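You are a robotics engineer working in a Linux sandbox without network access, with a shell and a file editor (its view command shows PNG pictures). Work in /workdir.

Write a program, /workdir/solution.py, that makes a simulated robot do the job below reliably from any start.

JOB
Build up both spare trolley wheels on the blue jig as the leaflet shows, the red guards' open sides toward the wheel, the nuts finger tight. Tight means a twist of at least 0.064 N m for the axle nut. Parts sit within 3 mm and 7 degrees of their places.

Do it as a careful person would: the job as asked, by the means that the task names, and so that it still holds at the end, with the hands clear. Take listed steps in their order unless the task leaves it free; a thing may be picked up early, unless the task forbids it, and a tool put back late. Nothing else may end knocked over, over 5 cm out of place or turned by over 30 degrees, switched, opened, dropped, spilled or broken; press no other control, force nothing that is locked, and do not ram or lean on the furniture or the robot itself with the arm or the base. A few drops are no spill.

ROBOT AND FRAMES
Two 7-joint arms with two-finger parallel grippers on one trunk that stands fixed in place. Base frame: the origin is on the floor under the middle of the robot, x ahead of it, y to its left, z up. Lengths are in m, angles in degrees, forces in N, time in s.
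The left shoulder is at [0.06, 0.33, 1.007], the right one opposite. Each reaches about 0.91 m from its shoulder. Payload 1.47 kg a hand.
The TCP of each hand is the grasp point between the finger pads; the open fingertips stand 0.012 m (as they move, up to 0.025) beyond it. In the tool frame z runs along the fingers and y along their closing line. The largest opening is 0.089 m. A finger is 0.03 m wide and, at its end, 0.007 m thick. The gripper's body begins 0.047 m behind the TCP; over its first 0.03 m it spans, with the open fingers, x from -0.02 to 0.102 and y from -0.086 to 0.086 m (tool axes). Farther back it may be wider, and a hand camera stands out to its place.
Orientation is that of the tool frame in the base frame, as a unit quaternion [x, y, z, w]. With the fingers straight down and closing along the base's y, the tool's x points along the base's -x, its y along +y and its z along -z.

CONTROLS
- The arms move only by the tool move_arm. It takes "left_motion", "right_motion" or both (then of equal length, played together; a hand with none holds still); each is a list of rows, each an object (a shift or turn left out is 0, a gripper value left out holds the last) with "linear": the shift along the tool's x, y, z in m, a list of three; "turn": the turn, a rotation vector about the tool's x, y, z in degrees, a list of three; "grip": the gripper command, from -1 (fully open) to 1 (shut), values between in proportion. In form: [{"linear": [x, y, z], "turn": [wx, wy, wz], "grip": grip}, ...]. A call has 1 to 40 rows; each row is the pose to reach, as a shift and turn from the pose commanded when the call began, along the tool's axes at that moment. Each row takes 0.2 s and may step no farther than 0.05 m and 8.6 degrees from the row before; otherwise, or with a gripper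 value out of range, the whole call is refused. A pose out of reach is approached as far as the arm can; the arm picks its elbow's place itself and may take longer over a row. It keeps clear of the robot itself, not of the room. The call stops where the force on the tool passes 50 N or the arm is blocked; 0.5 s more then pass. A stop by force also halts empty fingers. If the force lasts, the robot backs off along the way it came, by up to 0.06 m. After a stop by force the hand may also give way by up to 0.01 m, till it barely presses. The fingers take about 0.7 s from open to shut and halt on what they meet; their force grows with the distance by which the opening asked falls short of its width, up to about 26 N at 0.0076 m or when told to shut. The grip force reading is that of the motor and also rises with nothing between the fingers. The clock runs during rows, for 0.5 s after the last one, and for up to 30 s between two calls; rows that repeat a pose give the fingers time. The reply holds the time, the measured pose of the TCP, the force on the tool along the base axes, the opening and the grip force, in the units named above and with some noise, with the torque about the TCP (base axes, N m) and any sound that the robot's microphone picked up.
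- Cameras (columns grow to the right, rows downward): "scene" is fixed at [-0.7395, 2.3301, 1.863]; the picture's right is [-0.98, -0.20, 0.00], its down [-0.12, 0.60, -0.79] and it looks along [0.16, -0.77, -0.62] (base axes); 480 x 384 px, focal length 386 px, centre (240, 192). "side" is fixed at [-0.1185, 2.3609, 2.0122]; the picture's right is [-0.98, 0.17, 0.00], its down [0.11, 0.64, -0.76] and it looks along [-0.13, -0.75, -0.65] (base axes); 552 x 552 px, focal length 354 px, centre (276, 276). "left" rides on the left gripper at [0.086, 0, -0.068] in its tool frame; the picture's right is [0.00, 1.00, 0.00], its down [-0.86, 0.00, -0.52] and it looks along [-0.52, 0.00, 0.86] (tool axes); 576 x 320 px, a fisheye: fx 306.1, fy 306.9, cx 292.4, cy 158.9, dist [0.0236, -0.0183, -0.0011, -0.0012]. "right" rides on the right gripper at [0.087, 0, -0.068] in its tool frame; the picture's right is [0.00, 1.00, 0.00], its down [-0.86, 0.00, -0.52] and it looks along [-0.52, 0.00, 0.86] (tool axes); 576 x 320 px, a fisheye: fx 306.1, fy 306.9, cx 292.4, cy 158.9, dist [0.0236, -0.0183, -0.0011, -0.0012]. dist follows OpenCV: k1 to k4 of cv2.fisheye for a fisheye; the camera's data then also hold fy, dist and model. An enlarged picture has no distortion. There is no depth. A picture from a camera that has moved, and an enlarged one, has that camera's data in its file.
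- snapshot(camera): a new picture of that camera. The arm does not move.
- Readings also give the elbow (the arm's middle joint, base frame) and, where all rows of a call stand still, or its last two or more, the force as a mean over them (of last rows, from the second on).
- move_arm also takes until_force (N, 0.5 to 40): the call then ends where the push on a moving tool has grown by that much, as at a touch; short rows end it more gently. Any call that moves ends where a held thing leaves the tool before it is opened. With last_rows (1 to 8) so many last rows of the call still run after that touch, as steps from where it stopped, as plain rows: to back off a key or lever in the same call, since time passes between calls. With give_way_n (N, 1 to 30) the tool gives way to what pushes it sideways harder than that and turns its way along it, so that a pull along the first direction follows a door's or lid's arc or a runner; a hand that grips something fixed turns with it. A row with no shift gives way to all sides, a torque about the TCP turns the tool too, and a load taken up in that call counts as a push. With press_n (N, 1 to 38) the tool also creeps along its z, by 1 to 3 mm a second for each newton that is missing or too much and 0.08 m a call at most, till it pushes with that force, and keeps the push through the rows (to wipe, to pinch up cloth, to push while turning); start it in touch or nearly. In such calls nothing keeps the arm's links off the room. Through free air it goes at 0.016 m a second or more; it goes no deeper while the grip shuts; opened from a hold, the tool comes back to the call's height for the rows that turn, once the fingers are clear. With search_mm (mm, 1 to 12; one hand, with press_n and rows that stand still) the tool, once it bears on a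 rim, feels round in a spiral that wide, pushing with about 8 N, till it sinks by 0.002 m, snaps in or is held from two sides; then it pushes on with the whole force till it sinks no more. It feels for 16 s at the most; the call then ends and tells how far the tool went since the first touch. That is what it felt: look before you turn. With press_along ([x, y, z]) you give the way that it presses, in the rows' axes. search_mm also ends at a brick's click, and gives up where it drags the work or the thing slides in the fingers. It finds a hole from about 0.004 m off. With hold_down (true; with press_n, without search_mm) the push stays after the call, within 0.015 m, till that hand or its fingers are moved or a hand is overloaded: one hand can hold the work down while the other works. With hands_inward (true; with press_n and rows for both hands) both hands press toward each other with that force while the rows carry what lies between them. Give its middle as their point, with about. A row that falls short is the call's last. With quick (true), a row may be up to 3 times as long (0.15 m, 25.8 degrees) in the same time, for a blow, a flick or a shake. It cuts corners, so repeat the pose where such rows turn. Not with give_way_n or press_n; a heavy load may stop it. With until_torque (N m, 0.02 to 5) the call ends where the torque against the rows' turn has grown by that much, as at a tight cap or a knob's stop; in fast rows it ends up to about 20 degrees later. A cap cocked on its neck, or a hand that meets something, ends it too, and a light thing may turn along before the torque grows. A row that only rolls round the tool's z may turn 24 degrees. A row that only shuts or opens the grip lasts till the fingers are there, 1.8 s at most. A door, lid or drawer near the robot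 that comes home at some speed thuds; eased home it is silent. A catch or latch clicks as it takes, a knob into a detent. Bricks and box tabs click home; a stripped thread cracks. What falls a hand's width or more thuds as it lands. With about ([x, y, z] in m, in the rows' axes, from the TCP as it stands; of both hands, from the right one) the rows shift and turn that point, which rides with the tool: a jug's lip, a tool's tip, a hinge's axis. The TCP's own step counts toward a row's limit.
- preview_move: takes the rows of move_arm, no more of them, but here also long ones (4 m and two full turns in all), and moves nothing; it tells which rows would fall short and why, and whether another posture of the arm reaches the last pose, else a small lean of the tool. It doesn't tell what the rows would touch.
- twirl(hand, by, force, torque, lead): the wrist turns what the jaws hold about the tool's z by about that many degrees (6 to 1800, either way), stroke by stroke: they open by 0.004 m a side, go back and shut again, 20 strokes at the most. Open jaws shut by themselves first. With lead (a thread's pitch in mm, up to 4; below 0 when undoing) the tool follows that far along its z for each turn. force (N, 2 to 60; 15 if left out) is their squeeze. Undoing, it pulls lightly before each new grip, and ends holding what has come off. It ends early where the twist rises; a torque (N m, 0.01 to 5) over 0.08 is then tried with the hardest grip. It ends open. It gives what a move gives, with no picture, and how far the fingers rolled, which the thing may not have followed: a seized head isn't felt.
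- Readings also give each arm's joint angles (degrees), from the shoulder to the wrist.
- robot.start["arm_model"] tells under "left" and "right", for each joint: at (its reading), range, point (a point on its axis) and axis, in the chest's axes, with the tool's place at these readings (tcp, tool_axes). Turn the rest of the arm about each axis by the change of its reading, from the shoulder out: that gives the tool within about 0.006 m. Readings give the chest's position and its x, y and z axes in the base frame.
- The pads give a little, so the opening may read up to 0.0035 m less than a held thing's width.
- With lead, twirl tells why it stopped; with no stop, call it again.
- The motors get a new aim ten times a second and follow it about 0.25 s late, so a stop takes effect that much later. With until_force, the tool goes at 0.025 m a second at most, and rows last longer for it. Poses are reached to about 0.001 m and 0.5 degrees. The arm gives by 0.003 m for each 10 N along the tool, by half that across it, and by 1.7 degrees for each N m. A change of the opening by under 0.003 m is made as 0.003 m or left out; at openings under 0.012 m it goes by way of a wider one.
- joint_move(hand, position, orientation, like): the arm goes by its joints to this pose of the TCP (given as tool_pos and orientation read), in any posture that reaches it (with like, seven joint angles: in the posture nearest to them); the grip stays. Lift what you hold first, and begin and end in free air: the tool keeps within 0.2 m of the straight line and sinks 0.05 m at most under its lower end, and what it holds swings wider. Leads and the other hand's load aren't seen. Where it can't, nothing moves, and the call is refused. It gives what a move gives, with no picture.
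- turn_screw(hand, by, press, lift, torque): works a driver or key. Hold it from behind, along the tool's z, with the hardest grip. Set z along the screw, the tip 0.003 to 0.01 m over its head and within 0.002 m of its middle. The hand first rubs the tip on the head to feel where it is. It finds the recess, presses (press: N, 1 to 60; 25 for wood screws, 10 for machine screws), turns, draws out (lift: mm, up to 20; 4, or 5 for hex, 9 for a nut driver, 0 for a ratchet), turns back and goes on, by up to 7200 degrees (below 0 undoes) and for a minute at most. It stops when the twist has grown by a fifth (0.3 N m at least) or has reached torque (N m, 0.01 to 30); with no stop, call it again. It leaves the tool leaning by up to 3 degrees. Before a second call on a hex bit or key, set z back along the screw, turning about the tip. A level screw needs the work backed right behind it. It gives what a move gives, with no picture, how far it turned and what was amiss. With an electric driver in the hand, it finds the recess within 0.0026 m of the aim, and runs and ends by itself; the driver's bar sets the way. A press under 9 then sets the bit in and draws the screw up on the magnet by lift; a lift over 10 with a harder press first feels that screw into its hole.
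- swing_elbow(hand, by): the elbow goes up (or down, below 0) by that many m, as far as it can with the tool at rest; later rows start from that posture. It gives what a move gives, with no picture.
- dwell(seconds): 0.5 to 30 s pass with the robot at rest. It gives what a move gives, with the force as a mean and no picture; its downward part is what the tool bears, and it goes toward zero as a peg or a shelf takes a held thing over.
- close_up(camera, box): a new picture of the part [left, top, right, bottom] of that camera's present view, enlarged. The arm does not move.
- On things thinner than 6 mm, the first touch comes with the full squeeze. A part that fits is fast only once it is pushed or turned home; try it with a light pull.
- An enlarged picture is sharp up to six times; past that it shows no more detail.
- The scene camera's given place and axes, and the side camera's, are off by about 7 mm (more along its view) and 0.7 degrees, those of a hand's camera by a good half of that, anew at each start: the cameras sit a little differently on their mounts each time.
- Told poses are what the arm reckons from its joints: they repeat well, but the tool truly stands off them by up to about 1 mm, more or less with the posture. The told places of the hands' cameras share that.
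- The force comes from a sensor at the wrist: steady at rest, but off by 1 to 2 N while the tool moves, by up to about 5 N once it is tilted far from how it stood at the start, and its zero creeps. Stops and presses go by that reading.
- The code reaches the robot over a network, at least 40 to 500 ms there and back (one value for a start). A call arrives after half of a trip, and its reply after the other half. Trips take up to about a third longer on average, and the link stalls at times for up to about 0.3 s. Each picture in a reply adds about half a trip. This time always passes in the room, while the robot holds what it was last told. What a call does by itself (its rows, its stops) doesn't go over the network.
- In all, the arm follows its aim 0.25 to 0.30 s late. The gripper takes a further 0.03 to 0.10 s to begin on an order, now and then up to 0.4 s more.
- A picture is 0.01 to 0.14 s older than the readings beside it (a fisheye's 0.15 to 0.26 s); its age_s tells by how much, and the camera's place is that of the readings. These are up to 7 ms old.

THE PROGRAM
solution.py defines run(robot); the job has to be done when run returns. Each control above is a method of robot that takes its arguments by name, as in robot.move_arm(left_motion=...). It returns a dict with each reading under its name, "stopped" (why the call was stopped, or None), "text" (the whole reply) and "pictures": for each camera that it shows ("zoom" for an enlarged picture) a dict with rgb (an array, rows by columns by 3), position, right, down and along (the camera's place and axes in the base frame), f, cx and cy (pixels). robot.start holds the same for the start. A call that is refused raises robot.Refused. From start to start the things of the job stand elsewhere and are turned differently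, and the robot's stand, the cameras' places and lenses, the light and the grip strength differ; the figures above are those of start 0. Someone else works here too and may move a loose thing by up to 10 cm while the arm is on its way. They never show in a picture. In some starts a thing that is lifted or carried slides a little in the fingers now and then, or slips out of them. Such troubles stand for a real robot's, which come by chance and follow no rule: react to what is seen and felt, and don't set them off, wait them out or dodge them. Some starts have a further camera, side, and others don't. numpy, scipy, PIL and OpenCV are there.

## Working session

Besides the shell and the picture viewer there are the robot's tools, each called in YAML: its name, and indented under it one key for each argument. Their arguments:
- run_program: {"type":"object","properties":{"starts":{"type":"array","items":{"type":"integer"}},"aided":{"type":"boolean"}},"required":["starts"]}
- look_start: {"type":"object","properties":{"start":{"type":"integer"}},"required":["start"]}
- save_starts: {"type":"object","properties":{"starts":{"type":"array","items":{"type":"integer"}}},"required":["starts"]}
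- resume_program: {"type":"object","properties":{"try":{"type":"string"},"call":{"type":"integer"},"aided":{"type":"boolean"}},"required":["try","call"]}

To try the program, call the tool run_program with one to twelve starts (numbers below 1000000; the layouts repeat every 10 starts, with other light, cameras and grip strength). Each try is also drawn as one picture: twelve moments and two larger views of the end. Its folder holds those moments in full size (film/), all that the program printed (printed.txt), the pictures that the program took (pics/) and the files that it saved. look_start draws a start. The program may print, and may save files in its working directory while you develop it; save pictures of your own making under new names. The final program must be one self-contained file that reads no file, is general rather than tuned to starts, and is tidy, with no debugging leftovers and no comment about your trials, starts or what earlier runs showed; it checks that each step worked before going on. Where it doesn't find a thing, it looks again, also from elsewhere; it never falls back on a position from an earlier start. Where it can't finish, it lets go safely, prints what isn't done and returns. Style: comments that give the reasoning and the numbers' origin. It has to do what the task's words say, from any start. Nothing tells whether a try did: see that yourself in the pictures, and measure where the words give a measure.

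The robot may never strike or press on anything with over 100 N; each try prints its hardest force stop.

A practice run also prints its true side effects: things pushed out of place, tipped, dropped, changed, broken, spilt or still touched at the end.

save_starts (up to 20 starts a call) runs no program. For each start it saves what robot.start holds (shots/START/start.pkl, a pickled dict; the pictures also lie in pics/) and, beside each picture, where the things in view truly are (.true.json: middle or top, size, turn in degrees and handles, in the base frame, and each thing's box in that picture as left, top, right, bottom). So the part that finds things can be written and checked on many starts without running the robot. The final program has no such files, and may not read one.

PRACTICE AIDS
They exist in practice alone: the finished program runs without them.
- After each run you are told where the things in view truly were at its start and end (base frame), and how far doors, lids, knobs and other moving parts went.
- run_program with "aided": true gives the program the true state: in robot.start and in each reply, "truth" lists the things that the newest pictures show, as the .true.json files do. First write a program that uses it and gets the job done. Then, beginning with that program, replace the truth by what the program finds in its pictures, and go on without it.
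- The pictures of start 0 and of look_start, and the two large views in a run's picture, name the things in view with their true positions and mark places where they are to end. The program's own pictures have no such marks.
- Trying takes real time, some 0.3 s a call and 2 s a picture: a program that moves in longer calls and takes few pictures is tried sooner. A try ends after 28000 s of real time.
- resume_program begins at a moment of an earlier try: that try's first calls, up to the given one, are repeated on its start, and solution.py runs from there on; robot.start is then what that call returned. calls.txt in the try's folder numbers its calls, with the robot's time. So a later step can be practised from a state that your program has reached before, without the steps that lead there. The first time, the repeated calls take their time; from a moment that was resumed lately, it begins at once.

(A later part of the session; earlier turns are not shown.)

View /workdir/scratch/a.png

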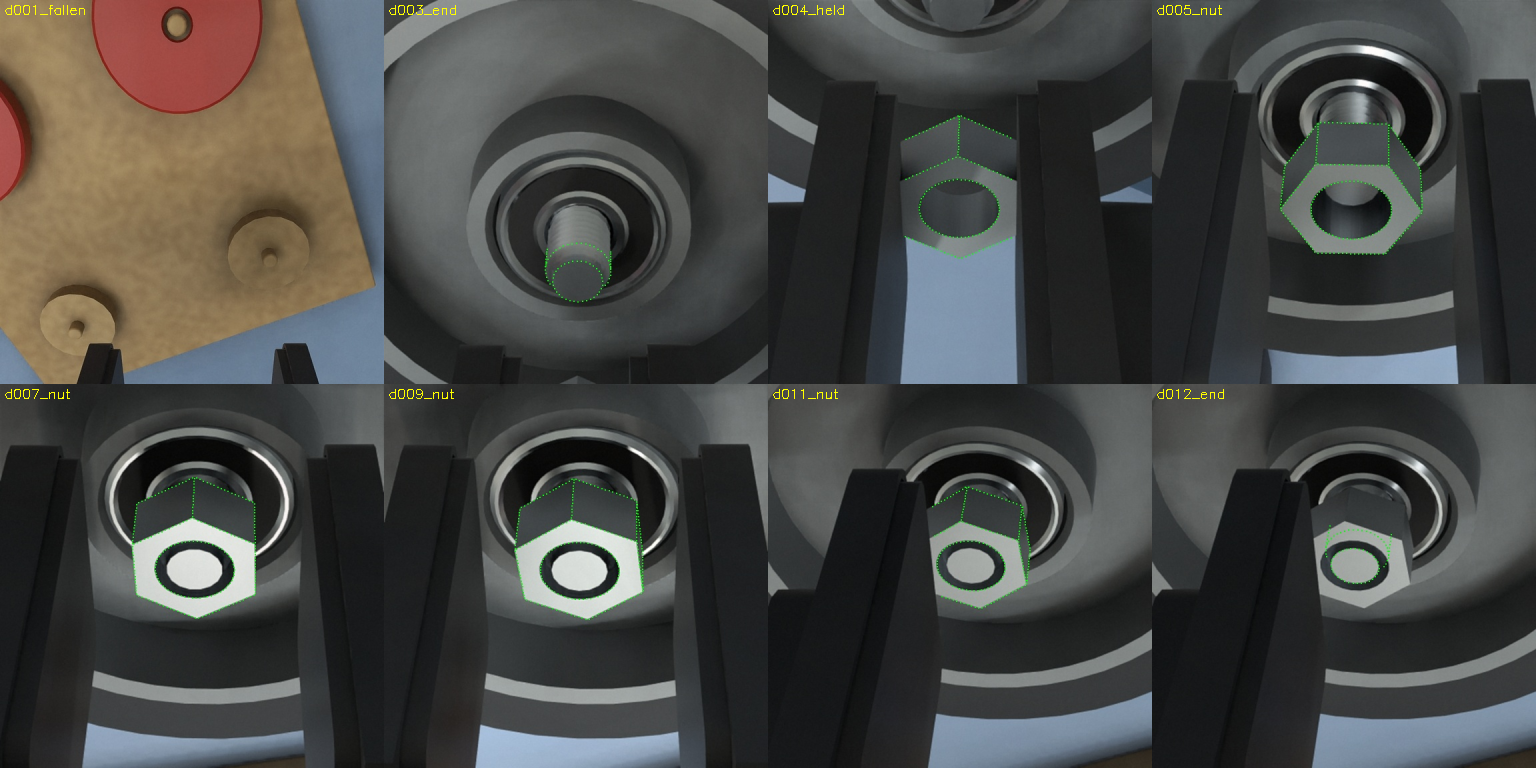

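```bash
cd /workdir && ls && cat build.sh && wc -l src/* scratch/*.py
```

```text
__pycache__
build.sh
pics
runs
scratch
shots
solution.py
src
start0
#!/bin/bash
cd /workdir
if [ "$1" = dev ]; then cat src/*.py scratch/dev.py > solution.py
elif [ -n "$1" ]; then cat src/[a-d]*.py $1 scratch/dev.py > solution.py
else cat src/*.py > solution.py; fi
python3 -m py_compile solution.py
   37 src/a_head.py
  250 src/b_view.py
   26 src/c_shapes.py
  171 src/d_arm.py
   31 scratch/base.py
   33 scratch/dev.py
   30 scratch/geo.py
   21 scratch/lib.py
   19 scratch/mont.py
   10 scratch/mont2.py
   13 scratch/t1.py
   46 scratch/t2.py
   10 scratch/t3.py
   24 scratch/t4.py
   37 scratch/t5.py
   40 scratch/t6.py
   27 scratch/x1.py
   66 scratch/x2.py
   72 scratch/x3.py
   78 scratch/x4.py
   58 scratch/xcommon.py
 1099 total
```

```bash
cd /workdir && cat src/a_head.py src/b_view.py src/c_shapes.py
```

```text
import itertools

import cv2
import numpy as np
from scipy import ndimage
from scipy.optimize import least_squares
from scipy.spatial.transform import Rotation

MM = 0.001
UP = np.array([0.0, 0.0, 1.0])


def rot(vector):
    """Rotation matrix of a rotation vector in radians."""
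    return Rotation.from_rotvec(vector).as_matrix()


def rot_z(degrees):
    return rot(UP * np.radians(degrees))


def unit(v):
    return v / np.maximum(np.linalg.norm(v, axis=-1, keepdims=True), 1e-12)


def wrap(angle, period=360.0):
    return (angle + period / 2) % period - period / 2


def at_height(point, z):
    return np.array([point[0], point[1], z])


def apart(a, b):
    """Distance of two points in plan."""
    return float(np.hypot(a[0] - b[0], a[1] - b[1]))


# ---------------------------------------------------------------- pictures

class View:
    """A picture with its camera's place and axes (columns: right, down, along)."""

    def __init__(self, picture, place, axes, blind=()):
        self.rgb = picture["rgb"]
        self.focal = np.array([picture["f"], picture.get("fy", picture["f"])])
        self.centre = np.array([picture["cx"], picture["cy"]])
        self.dist = picture.get("dist")
        self.place, self.axes = place, axes
        self.blind = blind  # boxes (centre, axes, half sizes) that hide things: the fingers
        self._slopes = {}

    def _bend(self, angle):
        return 1 + sum(k * angle ** (2 * i + 2) for i, k in enumerate(self.dist))

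    def project(self, points):
        q = (np.asarray(points) - self.place) @ self.axes
        if self.dist is None:
            return q[..., :2] / np.maximum(q[..., 2:], 1e-6) * self.focal + self.centre
        off_axis = np.maximum(np.hypot(q[..., 0], q[..., 1]), 1e-12)
        angle = np.minimum(np.arctan2(off_axis, q[..., 2]), 1.4)
        return q[..., :2] * (angle * self._bend(angle) / off_axis)[..., None] * self.focal + self.centre

    def rays(self, pixels):
        m = (np.asarray(pixels, float) - self.centre) / self.focal
        depth = np.ones(m.shape[:-1])
        if self.dist is not None:
            bent = angle = np.maximum(np.linalg.norm(m, axis=-1), 1e-9)
            for _ in range(8):
                angle = bent / self._bend(angle)
            depth = bent / np.tan(angle)
        return unit(np.concatenate([m, depth[..., None]], -1)) @ self.axes.T

    def on_level(self, pixels, z):
        d = self.rays(pixels)
        return self.place + d * ((z - self.place[2]) / d[..., 2:])

    def shows(self, points, margin=3):
        """Which points lie in the picture and are not behind a finger."""
        uv = self.project(points)
        seen = ((uv > margin) & (uv < np.array(self.rgb.shape[1::-1]) - 1 - margin)).all(-1)
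        for centre, axes, half in self.blind:
            eye, d = (self.place - centre) @ axes, (points - self.place) @ axes
            d = np.where(abs(d) < 1e-9, 1e-9, d)
            a, b = (-half - eye) / d, (half - eye) / d
            enter, leave = np.minimum(a, b).max(-1), np.maximum(a, b).min(-1)
            seen &= ~((enter < leave) & (enter < 1) & (leave > 0))
        return seen

    def colours(self, points):
        return pick_pixels(self.rgb.astype(np.float32), self.project(points))

    def slopes(self, blur):
        """Colour gradients along columns and rows, in units of the picture's grain.

        The square root evens out the contrast of dark and bright parts."""
        if blur not in self._slopes:
            tone = cv2.GaussianBlur(np.sqrt(self.rgb.astype(np.float32) + 4), (0, 0), blur)
            du, dv = (cv2.Sobel(tone, -1, a, 1 - a) / 8 for a in (1, 0))
            grain = np.median(np.sqrt((du ** 2 + dv ** 2).sum(-1))) + 0.003
            self._slopes[blur] = du / grain, dv / grain
        return self._slopes[blur]


def pick_pixels(image, uv):
    """Interpolated picture values at an array of pixel places."""
    flat = uv.reshape(-1, 2)
    planes = np.moveaxis(np.atleast_3d(image), -1, 0)
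    values = [ndimage.map_coordinates(p, flat.T[::-1], order=1, mode="nearest") for p in planes]
    return np.stack(values, -1).reshape(uv.shape[:-1] + (-1,))


# ---------------------------------------------------------------- edge models

def hex_radius(x, y):
    """Half the width across flats of the hexagon through (x, y); its flats face the x axis."""
    return np.maximum(abs(x), abs(x) * 0.5 + abs(y) * np.sqrt(0.75))


class Shape:
    """A part as its edges, in mm about its own z axis, from its foot.

    Each body is a closed outline of (radius, height) corners.  A third entry "hex" makes that
    corner a hexagon of this half width across flats; "plain" marks a corner that shows no edge."""

    def __init__(self, *bodies):
        self.bodies = [[(c[0] * MM, c[1] * MM, c[2] if len(c) > 2 else "round") for c in b] for b in bodies]
        self.radius = max(c[0] for b in self.bodies for c in b)
        self.height = max(c[1] for b in self.bodies for c in b)
        self.six_sided = any(c[2] == "hex" for b in self.bodies for c in b)

    def contains(self, p):
        radii = {False: np.hypot(p[..., 0], p[..., 1]), True: hex_radius(p[..., 0], p[..., 1])}
        z, solid = p[..., 2], False
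        for body in self.bodies:
            odd = np.zeros(z.shape, bool)  # crossings of the outline on the way outward
            for (r0, z0, k0), (r1, z1, k1) in zip(body, body[1:] + body[:1]):
                if z0 != z1:
                    wall = r0 + (z - z0) * (r1 - r0) / (z1 - z0)
                    odd ^= ((z0 > z) != (z1 > z)) & (radii[k0 == k1 == "hex"] < wall)
            solid = solid | odd
        return solid

    def edges(self, eye, pitch):
        """Points and directions, every pitch or so, of the edges in sight from eye."""
        runs = []

        def line(a, b):
            n = int(np.linalg.norm(b - a) / pitch) + 1
            runs.append((a + (b - a) * ((np.arange(n) + 0.5) / n)[:, None], np.tile(unit(b - a), (n, 1))))

        def around(r, z, angle):
            return np.stack([r * np.cos(angle), r * np.sin(angle), np.full_like(angle, z)], -1)

        corners = np.radians(np.arange(30.0, 391.0, 60.0))
        for body in self.bodies:
            for (r, z, kind), (r1, z1, kind1) in zip(body, body[1:] + body[:1]):
                if kind == "hex":
                    ring = around(r / np.sqrt(0.75), z, corners)
                    for a, b in zip(ring, ring[1:]):
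                        line(a, b)
                        if kind1 == "hex" and z1 != z:
                            line(a, at_height(a, z1))
                elif kind == "round" and r > 0:
                    angle = np.linspace(0, 2 * np.pi, int(2 * np.pi * r / pitch) + 6, endpoint=False)
                    runs.append((around(r, z, angle), around(1.0, 0.0, angle + np.pi / 2)))
                if "hex" not in (kind, kind1) and r == r1 > 0 and z1 > z and np.hypot(*eye[:2]) > r:
                    grazing = np.arctan2(eye[1], eye[0]) + np.arccos(r / np.hypot(*eye[:2])) * np.array([-1, 1])
                    for a in around(r, z, grazing):
                        line(a, at_height(a, z1))
        points, tangents = (np.concatenate(x) for x in zip(*runs))
        steps = np.geomspace(0.2 * MM, 2 * self.radius + self.height, 40)
        hidden = self.contains(points[:, None] + unit(eye - points)[:, None] * steps[:, None]).any(1)
        return points[~hidden], tangents[~hidden]


def outline(view, shape, place, axes, gap=5.0):
    """The shape's edges that the view shows, gap pixels apart: own points and picture normals."""
    pitch = gap * np.linalg.norm(place - view.place) / view.focal[0]
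    points, tangents = shape.edges((view.place - place) @ axes, pitch)
    keep = view.shows(points @ axes.T + place)
    points, tangents = points[keep], tangents[keep]
    along = unit(view.project((points + 1e-5 * tangents) @ axes.T + place) - view.project(points @ axes.T + place))
    return points, along[:, ::-1] * [1, -1]


def edge_maps(view, blur, count=12):
    """For each of count directions, how clearly an edge crosses it at each pixel (0 to 1)."""
    key = ("maps", blur)
    if key not in view._slopes:
        du, dv = view.slopes(blur)
        uu, uv, vv = (du * du).sum(-1), (du * dv).sum(-1), (dv * dv).sum(-1)
        power = uu + vv + 1e-9
        weight = np.sqrt(power) / (np.sqrt(power) + 4.0)
        view._slopes[key] = [weight * ((uu * np.cos(a) ** 2 + uv * np.sin(2 * a) + vv * np.sin(a) ** 2) / power) ** 3
                             for a in np.arange(count) * np.pi / count]
    return view._slopes[key]


def slide_over(view, shape, place, axes, reach, blur=1.5):
    """Shift the shape's outline over the picture by up to reach (m); best place and its score."""
    points, normals = outline(view, shape, place, axes)
    if len(points) < 12:
        return place, 0.0
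    maps = edge_maps(view, blur)
    span = int(reach * view.focal[0] / np.linalg.norm(place - view.place)) + 2
    maps = [np.pad(m, span) for m in maps]
    uv = np.rint(view.project(points @ axes.T + place)).astype(int)
    ways = np.rint(np.arctan2(normals[:, 1], normals[:, 0]) / np.pi * len(maps)).astype(int) % len(maps)
    score = sum(maps[w][v:v + 2 * span + 1, u:u + 2 * span + 1] for (u, v), w in zip(uv, ways)) / len(uv)
    dv, du = np.unravel_index(score.argmax(), score.shape)
    middle = points.mean(0) @ axes.T + place
    return place + view.on_level(view.project(middle) + [du - span, dv - span], middle[2]) - middle, score.max()


def nearest_edges(view, uv, normals, span, blur=1.0):
    """The picture's edge within span pixels along each normal: its offset and clearness (0 to 1)."""
    t = np.arange(-span - 0.5, span + 0.51, 0.5)
    du, dv = (pick_pixels(g, uv[:, None] + normals[:, None] * t[:, None]) for g in view.slopes(blur))
    nu, nv = normals[:, None, :1], normals[:, None, 1:]
    across, along = np.linalg.norm(du * nu + dv * nv, axis=-1), np.linalg.norm(dv * nu - du * nv, axis=-1)
    mid = across[:, 1:-1]
    peak = (mid >= across[:, :-2]) & (mid > across[:, 2:]) & (along[:, 1:-1] < 0.5 * mid)
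    clear = peak * mid ** 2 / (mid ** 2 + 4.0 ** 2)
    rows, k = np.arange(len(uv)), (clear * np.exp(-(t[1:-1] / span) ** 2)).argmax(1)
    a, b, c = (across[rows, k + i] for i in range(3))
    return t[k + 1] + 0.25 * np.clip((a - c) / np.minimum(a - 2 * b + c, -1e-9), -2, 2), clear[rows, k]


class Fit:
    """Where a shape was found: its foot, its axes and the share of its edges that the picture bears out."""

    def __init__(self, place, axes, support):
        self.place, self.axes, self.support = place, axes, support

    @property
    def yaw(self):
        return float(np.degrees(np.arctan2(self.axes[1, 0], self.axes[0, 0])))

    @property
    def tilt(self):
        return float(np.degrees(np.arccos(np.clip(self.axes[2, 2], -1, 1))))


def refine(views, shape, place, axes, z_slack=0.0, tilt_slack=0.0, spans=(4, 3, 2, 2)):
    """Draw the shape's edges onto those of the pictures.

    Height and tilt are held to the given ones within their slack (m, degrees)."""
    tilt_slack = np.radians(tilt_slack)
    slack = np.array([1.0, 1.0, z_slack, tilt_slack, tilt_slack, float(shape.six_sided)]) + 1e-9
    x, support = np.zeros(6), 0.0

    def posed(points, x):
        return points @ (rot(x[3:]) @ axes).T + place + x[:3]

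    for span in spans:
        slopes, offsets, clears = [], [], []
        for view in views:
            points, normals = outline(view, shape, place + x[:3], rot(x[3:]) @ axes, gap=3.0)
            if len(points):
                uv = view.project(posed(points, x))
                offset, clear = nearest_edges(view, uv, normals, span)
                slopes.append(np.stack([((view.project(posed(points, x + d)) - uv) * normals).sum(1) / 1e-6
                                        for d in np.eye(6) * 1e-6], 1))
                offsets.append(offset)
                clears.append(clear)
        if sum(map(len, offsets)) < 12:
            return Fit(place, axes, 0.0)
        slope, offset, clear = np.concatenate(slopes), np.concatenate(offsets), np.concatenate(clears)
        miss = np.zeros_like(offset)
        for _ in range(6):
            # Errors of neighbouring points go together, so all of them count as some 30 of half a pixel.
            weight = clear / (1 + (miss / (0.3 * span)) ** 2) ** 2 * 120 / len(offset)
            step = np.linalg.solve((slope.T * weight) @ slope + np.diag(slack ** -2.0),
                                   slope.T @ (weight * offset) - x / slack ** 2)
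            miss = offset - slope @ step
        x, support = x + step, float(np.mean(clear * (abs(miss) < 1.0)))
    return Fit(place + x[:3], rot(x[3:]) @ axes, support)


def locate(view, shape, place, reach, axes=np.eye(3), yaws=(0,), z_slack=0.0, tilt_slack=0.0):
    """Find a shape within reach of place in one picture, trying these turns about its own axis."""
    trials = [slide_over(view, shape, place, axes @ rot_z(yaw), reach) + (axes @ rot_z(yaw),) for yaw in yaws]
    place, _, axes = max(trials, key=lambda trial: trial[1])
    place, _ = slide_over(view, shape, place, axes, min(reach, 2 * MM))
    return refine([view], shape, place, axes, z_slack, tilt_slack)


# ---------------------------------------------------------------- the parts
# Sizes in mm, measured in enlarged pictures from several sides (M8 bolt, 608 bearing).

def turned_over(body, height):
    return [(c[0], height - c[1]) + tuple(c[2:]) for c in reversed(body)]


_GUARD = [(4.2, 0.6), (4.8, 0), (25, 0), (26, 1), (26, 9), (23.75, 9), (23.75, 2), (7, 2), (7, 3), (4.8, 3),
          (4.2, 2.4)]
_WHEEL_TOP = [(45, 19.5), (42, 24, "plain"), (35, 24), (32, 24), (32, 15), (14.5, 15), (14.5, 24), (12.15, 24),
              (11.2, 23), (11.2, 17), (7.3, 17), (6.5, 16.2)]
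_TIP = [(4, 39.9), (3, 42.2), (0, 42.2)]

BOLT = Shape([(0, 0), (6.5, 0, "hex"), (6.5, 4.9, "hex"), (0, 4.9)], [(0, 4.9), (4, 4.9, "plain"), (4, 28)] + _TIP)
BOLT_END = Shape([(0, 35.5), (4, 35.5, "plain")] + _TIP)
GUARD_UP = Shape(_GUARD)
GUARD_DOWN = Shape(turned_over(_GUARD, 9))
BEARING = Shape([(4.2, 0, "plain"), (11, 0, "plain"), (11, 6.5), (10.5, 7), (9.9, 7), (9.4, 6.5), (6.2, 6.5),
                 (5.7, 7), (4.7, 7), (4.2, 6.5)])
SPACER = Shape([(4.2, 0, "plain"), (6.2, 0.3), (6.2, 9.5), (5.7, 10), (4.7, 10), (4.2, 9.4)])
NUT = Shape([(4.25, 0, "plain"), (6.5, 0, "hex"), (6.5, 6.4, "hex"), (4.25, 6.4)])
WHEEL = Shape([(6.5, 0, "plain"), (42, 0, "plain"), (45, 4.5)] + _WHEEL_TOP)
SOCKET = Shape([(0, 0), (15.5, 0, "plain"), (15.5, 9.5, "plain"), (15.1, 10), (6.72, 10, "hex"), (6.72, 5, "plain"),
                (0, 5)])
```

```bash
cd /workdir && cat src/d_arm.py scratch/xcommon.py scratch/dev.py scratch/lib.py
```

```text
# ---------------------------------------------------------------- the arms

class Trouble(Exception):
    """A step did not go as planned."""


def hand_axes(heading, lean):
    """Fingers down, their tips leaning by lean toward heading; the camera is on that side.

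    So the wrist is in the middle of its range, and a leaning hand has its camera on top."""
    return rot_z(heading) @ rot([0, -np.radians(lean), 0]) @ np.diag([1.0, -1.0, -1.0])


def finger_length(opening):
    """How far the fingertips stand beyond the TCP: they swing on 55 mm links (fitted to touches)."""
    return np.sqrt(0.055 ** 2 - (opening / 2 - 0.009) ** 2) - 0.0298


def grip_for(opening):
    return float(np.clip(1 - (opening + 0.0008) / 0.045, -1, 1))


class Arm:
    """One arm with its camera.  It keeps track of the commanded pose, which rows start from."""

    def __init__(self, robot, side):
        self.robot, self.side, self.reply = robot, side, robot.start
        model = robot.start["arm_model"][side]
        self.shoulder = np.array(robot.start["chest position"]) + model["point"][0]
        self.lens = robot.start["pictures"][side]
        place, axes = self.told_camera(self.lens)
        self.mount = self.axes.T @ (place - self.place), self.axes.T @ axes
        self.mount_error = np.zeros(6)  # shift and turn of the true camera, in the told one's axes
        self.restart_aim()

    def read(self, name):
        return np.array(self.reply[f"{self.side}_{name}"])

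    @property
    def place(self):
        return self.read("tool_pos")

    @property
    def axes(self):
        return Rotation.from_quat(self.read("orientation")).as_matrix()

    @property
    def opening(self):
        return float(self.read("opening"))

    def heading_to(self, point):
        return float(np.degrees(np.arctan2(point[1] - self.shoulder[1], point[0] - self.shoulder[0])))

    def spare_reach(self, place, axes):
        """How far the elbow is from straight.  By arm_model, upper arm and forearm span 0.649 m and the
        wrist's middle is 0.247 m behind the TCP and 0.076 m off the tool's axis."""
        v = place - 0.247 * axes[:, 2] - self.shoulder
        along = v @ axes[:, 2]
        return 0.649 - np.hypot(along, np.sqrt(v @ v - along ** 2) - 0.076)

    # -- moving

    def restart_aim(self):
        self.aim, self.aim_axes, self.aim_count = self.place, self.axes, 1

    def take(self, reply):
        self.reply = reply
        self.restart_aim()
        return reply

    def play(self, poses, grip=None, **options):
        """Run through poses, a row each; the reason if it was stopped."""
        for first in range(0, len(poses), 40):
            part = poses[first:first + 40]
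            rows = [{"linear": (self.aim_axes.T @ (place - self.aim)).tolist(),
                     "turn": Rotation.from_matrix(self.aim_axes.T @ axes).as_rotvec(degrees=True).tolist(),
                     **({} if grip is None else {"grip": grip})} for place, axes in part]
            self.reply = self.robot.move_arm(**{self.side + "_motion": rows}, **options)
            self.aim, self.aim_axes = part[-1]
            if self.reply["stopped"] or "press_n" in options or np.linalg.norm(self.place - self.aim) > 3 * MM:
                self.restart_aim()
                if self.reply["stopped"]:
                    return self.reply["stopped"]
            else:
                # Each pose is reached with a chance error of some 0.3 mm: average these out of the aim.
                self.aim_count = min(self.aim_count + 1, 6)
                self.aim = self.aim + (self.place - self.aim) / self.aim_count
                turn = Rotation.from_matrix(self.axes @ self.aim_axes.T).as_rotvec()
                self.aim_axes = rot(turn / self.aim_count) @ self.aim_axes
        return None

    def go(self, *targets, step=0.035, rest=2, **options):
        """Straight lines through targets (place, axes); rest rows let the arm and its camera settle."""
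        poses, (place, axes) = [], (self.aim, self.aim_axes)
        for goal, goal_axes in targets:
            turn = Rotation.from_matrix(goal_axes @ axes.T).as_rotvec()
            count = int(max(np.linalg.norm(goal - place) / step, np.degrees(np.linalg.norm(turn)) / 8)) + 1
            poses += [(place + (goal - place) * k / count, rot(turn * k / count) @ axes) for k in range(1, count + 1)]
            place, axes = goal, goal_axes
        return self.play(poses + poses[-1:] * rest, **options)

    def rise(self, by, **options):
        return self.go((self.aim + UP * by, self.aim_axes), **options)

    def set_fingers(self, opening):
        self.play([(self.aim, self.aim_axes)] * 2, grip=grip_for(opening))

    # -- looking

    @staticmethod
    def told_camera(picture):
        u, _, v = np.linalg.svd(np.array([picture["right"], picture["down"], picture["along"]], float).T)
        return np.array(picture["position"], float), u @ v

    def finger_boxes(self):
        """The fingers as boxes, with 1 mm to spare: 7 mm thick at the end, 12 mm from 20 mm behind it."""
        boxes, tip = [], finger_length(self.opening)
        for sign, (back, thick) in itertools.product((-1, 1), ((0.0, 0.007), (0.02, 0.012))):
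            middle = [0, sign * (self.opening + thick + MM) / 2, tip - back - 0.04]
            boxes.append((self.place + self.axes @ middle, self.axes, np.array([0.016, thick / 2 + MM, 0.041])))
        return boxes

    def view_of(self, picture, told=None, blind=None):
        place, axes = told or self.told_camera(picture)
        return View(picture, place + axes @ self.mount_error[:3], axes @ rot(self.mount_error[3:]),
                    self.finger_boxes() if blind is None else blind)

    def wide_view(self):
        return self.view_of(self.robot.snapshot(camera=self.side)["pictures"][self.side])

    def close_picture(self, point, radius):
        """An enlarged picture of what lies within radius of point; 96 px is the sixfold one."""
        view = self.view_of(self.lens, (self.place + self.axes @ self.mount[0], self.axes @ self.mount[1]))
        size = np.array(view.rgb.shape[1::-1])
        half = int(np.clip(radius / np.linalg.norm(point - view.place) * view.focal[0], 48, size.min() / 2))
        u, v = np.clip(view.project(point), half, size - half).astype(int).tolist()
        return self.robot.close_up(camera=self.side, box=[u - half, v - half, u + half, v + half])["pictures"]["zoom"]

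    def close_view(self, point, radius):
        return self.view_of(self.close_picture(point, radius))

    def calibrate(self, shape, foot):
        """Find how the camera really sits by looking at one standing part from several sides."""
        heading, top = self.heading_to(foot), foot + UP * shape.height
        sights = []
        for turn, back, aside, above in ((0, 25, 0, 50), (0, 65, 0, 55), (0, 30, 35, 50), (0, 30, -35, 50),
                                         (65, 0, 0, 50), (130, 0, 0, 50), (-65, 0, 0, 50), (-130, 0, 0, 50)):
            axes = hand_axes(heading + turn, 0)
            goal = top - axes @ np.array([back, aside, above]) * MM
            self.go((goal, hand_axes(heading + max(-10, min(10, turn)), 0)), (goal, axes)) if turn == -65 else self.go((goal, axes))
            picture = self.close_picture(top, shape.radius + (0.008 if sights else 0.014))
            view = self.view_of(picture)
            foot = top - UP * shape.height
            fit = max((locate(view, shape, foot + UP * dz, 0.006 if len(sights) > 4 else 0.015, z_slack=0.003)
                       for dz in (np.arange(-10, 11, 2.5) * MM if not sights else [0])), key=lambda f: f.support)
            print('calib',turn,(fit.place*1000).round(2),round(fit.support,2))
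            if fit.support > 0.4:
                sights.append((*self.told_camera(picture), view.axes.T @ (fit.place + UP * shape.height - view.place)))

                def misses(x):
                    gaps = [(c + a @ (x[:3] + rot(x[3:6]) @ q) - x[6:], a @ unit(q)) for c, a, q in sights]
                    return np.concatenate([(g - 0.6 * ray * (ray @ g)) / 0.00015 for g, ray in gaps])

                solved = least_squares(lambda x: np.r_[misses(x), x[:3] / 0.004, x[3:6] / 0.007, (x[8] - top[2]) / 0.0003],
                                       np.r_[self.mount_error, top], x_scale=MM)
                self.mount_error, top = solved.x[:6], solved.x[6:]
        print('mount',(self.mount_error[:3]*1000).round(2),np.degrees(self.mount_error[3:]).round(3),top,(misses(solved.x)*0.15).round(2))
        self.go((self.aim, hand_axes(heading, 0)))
        return top - UP * shape.height

def truth(robot,name): return [np.array(t['centre']) for t in robot.start['truth'] if t['name']==name]
def home(a):
    p=np.array([0.5,0.28 if a.side=='left' else -0.3,0.95]); ax=hand_axes(0,0)
    a.take(a.robot.joint_move(hand=a.side,position=p.tolist(),orientation=Rotation.from_matrix(ax).as_quat().tolist(),like=[10,15,0,95,0,80,10]))
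def arms(robot):
    L,R=Arm(robot,'left'),Arm(robot,'right')
    L.mount_error=np.array([ 0.00024528,  0.00232099, -0.00184163, -0.00045078,  0.00023262, -0.00134131])
    R.mount_error=np.array([ 0.00325798, -0.00214033, -0.00124244, -0.00010237,  0.00080128,  0.00006009])
    return L,R
def anchor(lean,width):
    return np.array([min(0,-0.015+0.003/max(np.sin(np.radians(lean)),1e-3)),0,finger_length(width)])
def travel(a,p,ax,z=0.85):
    a.go((at_height(a.aim,max(z,a.aim[2])),a.aim_axes),(at_height(p,max(z,p[2])),ax),(p,ax))
def look(a,shape,foot,name,reach=0.006,zs=0.0007,ts=0,axes=np.eye(3),yaws=None,view=None):
    v=view or a.close_view(foot+UP*shape.height/2,max(shape.radius,shape.height/2)+reach+0.002)
    f=locate(v,shape,foot,reach,axes,yaws=yaws or (range(0,60,6) if shape.six_sided else (0,)),z_slack=zs,tilt_slack=ts)
    dbg(v,[(shape,f)],name); return f
def pick(a,shape,foot,width,cover,heading,lean,name,clear=0.012):
    ax=hand_axes(heading,lean); A=anchor(lean,width)
    tcp=lambda foot:foot+UP*(shape.height-cover)-ax@A
    a.go((at_height(a.aim,max(0.85,a.aim[2])),a.aim_axes),(at_height(tcp(foot),0.85),ax),(tcp(foot)+UP*(cover+0.012),ax),grip=grip_for(width+clear))
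    f=look(a,shape,foot,name)
    a.go((tcp(f.place)+UP*(cover+0.004),ax),rest=0)
    a.go((tcp(f.place),ax),step=0.004,until_force=6,rest=0)
    a.play([(a.aim,a.aim_axes)]*3,grip=1)
    rel=a.axes.T@(f.place-a.place),a.axes.T@f.axes
    a.rise(0.015,step=0.008)
    return rel
def inhand(a,shape,rel,name,ts=3):
    p,ax=a.place+a.axes@rel[0],a.axes@rel[1]
    f=look(a,shape,p,name,0.004,0.001,ts,ax,(0,))
    new=a.axes.T@(f.place-a.place),a.axes.T@f.axes
    print('   in hand',(rel[0]*1000).round(2),(new[0]*1000).round(2),Rotation.from_matrix(new[1]@rel[1].T).as_rotvec(degrees=True).round(1))
    return new

def least_lean(a,points,width):
    for lean in np.arange(0,60,1.0):
        if all(a.spare_reach(p-hand_axes(a.heading_to(p),lean)@anchor(lean,width),hand_axes(a.heading_to(p),lean))>0.008 for p in points): break
    return lean
def place(a,shape,rel,foot,seat,release,lean,width,name,below=None):
    h=a.heading_to(foot); ax=hand_axes(h,lean); tcp=lambda p:p-ax@rel[0]
    tip=foot+UP*BOLT.height; back=rot_z(h)@[shape.radius+0.012,0,0]
    travel(a,tcp(tip+UP*0.008-back),ax)
    v=a.close_view(tip-UP*0.005,0.02)
    e=look(a,BOLT_END,foot,name+'_end',0.003,0.0003,view=v)
    rel=inhand(a,shape,rel,name+'_held')
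    # lowest point on the axis
    low=shape.height-0.003 if shape is GUARD_DOWN else 0
    tip=e.place+UP*BOLT.height
    a.go((tcp(tip+UP*0.008),ax),(tcp(tip+UP*0.003),ax),rest=1)
    print('off',((a.place+a.axes@rel[0]-tip)*1000).round(2))
    a.go((tcp(tip-UP*(0.004+low)),ax),(tcp(e.place+UP*release),ax),step=0.0015,until_force=4,rest=0)
    print('off',((a.place+a.axes@rel[0]-e.place-UP*seat)*1000).round(2))
    a.set_fingers(width+0.008)
    a.go((a.aim+UP*(tip[2]+0.032-a.aim[2]),ax),(at_height(a.aim-rot_z(h)@[0.02,0,0],tip[2]+0.035),ax))
    v=a.close_view(foot+UP*(seat+0.012),max(shape.radius+0.006,0.025))
    f=look(a,shape,e.place+UP*seat,name+'_done',0.003,0.001,2,view=v); e2=look(a,BOLT_END,e.place,name+'_end2',0.003,0.0003,view=v)
    print('seated',((f.place-e2.place-UP*seat)*1000).round(2))

# ======== development hooks
import pickle as _pk
np.set_printoptions(suppress=True,linewidth=200)
_n=[0]
def dbg(view,items,name,P=None):
    im=view.rgb.copy()
    for (shape,f),col in zip(items,[(0,255,0),(255,0,255),(0,255,255),(255,255,0)]*5):
        p,n=outline(view,shape,f.place,f.axes,6)
        for u,w in np.rint(view.project(p@f.axes.T+f.place)).astype(int): im[w:w+2,u:u+2]=col
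        print('   fit',name,(f.place*1000).round(2),'yaw %.1f tilt %.1f sup %.2f'%(f.yaw,f.tilt,f.support))
    _n[0]+=1; cv2.imwrite('d%03d_%s.jpg'%(_n[0],name),im[:,:,::-1])
class _Spy:
    def __init__(s,r):
        s._r=r; s.start=dict(r.start); s.Refused=r.Refused; s.n=0
        if 'arm_model' not in s.start or 'left' not in s.start.get('pictures',{}):
            print('resumed',list(s.start)[:3])
            s.start.update(r.dwell(seconds=0.5))
            s.start['arm_model']={'left':{'point':[[0.06,0.33,0]]},'right':{'point':[[0.06,-0.33,0]]}}
            s.start['pictures']={h:r.snapshot(camera=h)['pictures'][h] for h in('left','right')}
    def __getattr__(s,k):
        def call(**kw):
            r=getattr(s._r,k)(**kw); s.n+=1
            if 't' in r:
                h=kw.get('hand') or ('left' if 'left_motion' in kw else 'right')
                opt={a:b for a,b in kw.items() if not a.endswith('_motion') and a not in('hand','position','orientation','like')}
                extra=[l for l in r['text'].split('\n') if not l.startswith(('t:','left_','right_','chest','right joints','left joints'))]
                print('#%d t%.0f %s %s %s'%(s.n,r['t'],k,h,opt or ''),r[h+'_tool_pos'],'F',r[h+'_force'],'op',r[h+'_opening'],'g',r[h+'_grasp_force'],' '.join(extra)[:400])
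            return r
        return call
_run=run
def run(robot):
    _run(_Spy(robot))
import glob,os,pickle,sys
_d=os.path.dirname(os.path.abspath(__file__))
for _f in sorted(glob.glob(_d+'/../src/*.py')): exec(compile(open(_f).read(),_f,'exec'))
np.set_printoptions(suppress=True,linewidth=170)
def told(c):
    u,_,vt=np.linalg.svd(np.array([c['right'],c['down'],c['along']],float).T); return np.array(c['position'],float),u@vt
def mkview(c,X=np.zeros(6),blind=()):
    C,R=told(c); return View(c,C+R@X[:3],R@rot(X[3:6]),blind)
def overlay(v,shape,f,col=(0,255,0),im=None,gap=5):
    im=v.rgb.copy() if im is None else im
    p,n=outline(v,shape,f.place,f.axes,gap)
    for u,w in np.rint(v.project(p@f.axes.T+f.place)).astype(int): im[w,u]=col
    return im
def crop(v,im,P,h=150):
    u,w=np.rint(v.project(P)).astype(int); im=np.pad(im,((h,h),(h,h),(0,0))); u=np.clip(u,0,im.shape[1]-2*h);w=np.clip(w,0,im.shape[0]-2*h); return im[w:w+2*h,u:u+2*h]
def sheet(ims,cols,name='a.png',scale=1):
    ims=list(ims)
    while len(ims)%cols: ims.append(np.zeros_like(ims[0]))
    a=np.vstack([np.hstack(ims[i:i+cols]) for i in range(0,len(ims),cols)])
    if scale!=1: a=cv2.resize(a,None,fx=scale,fy=scale,interpolation=cv2.INTER_AREA if scale<1 else cv2.INTER_CUBIC)
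    cv2.imwrite(os.path.join(_d,name),a[:,:,::-1])
```

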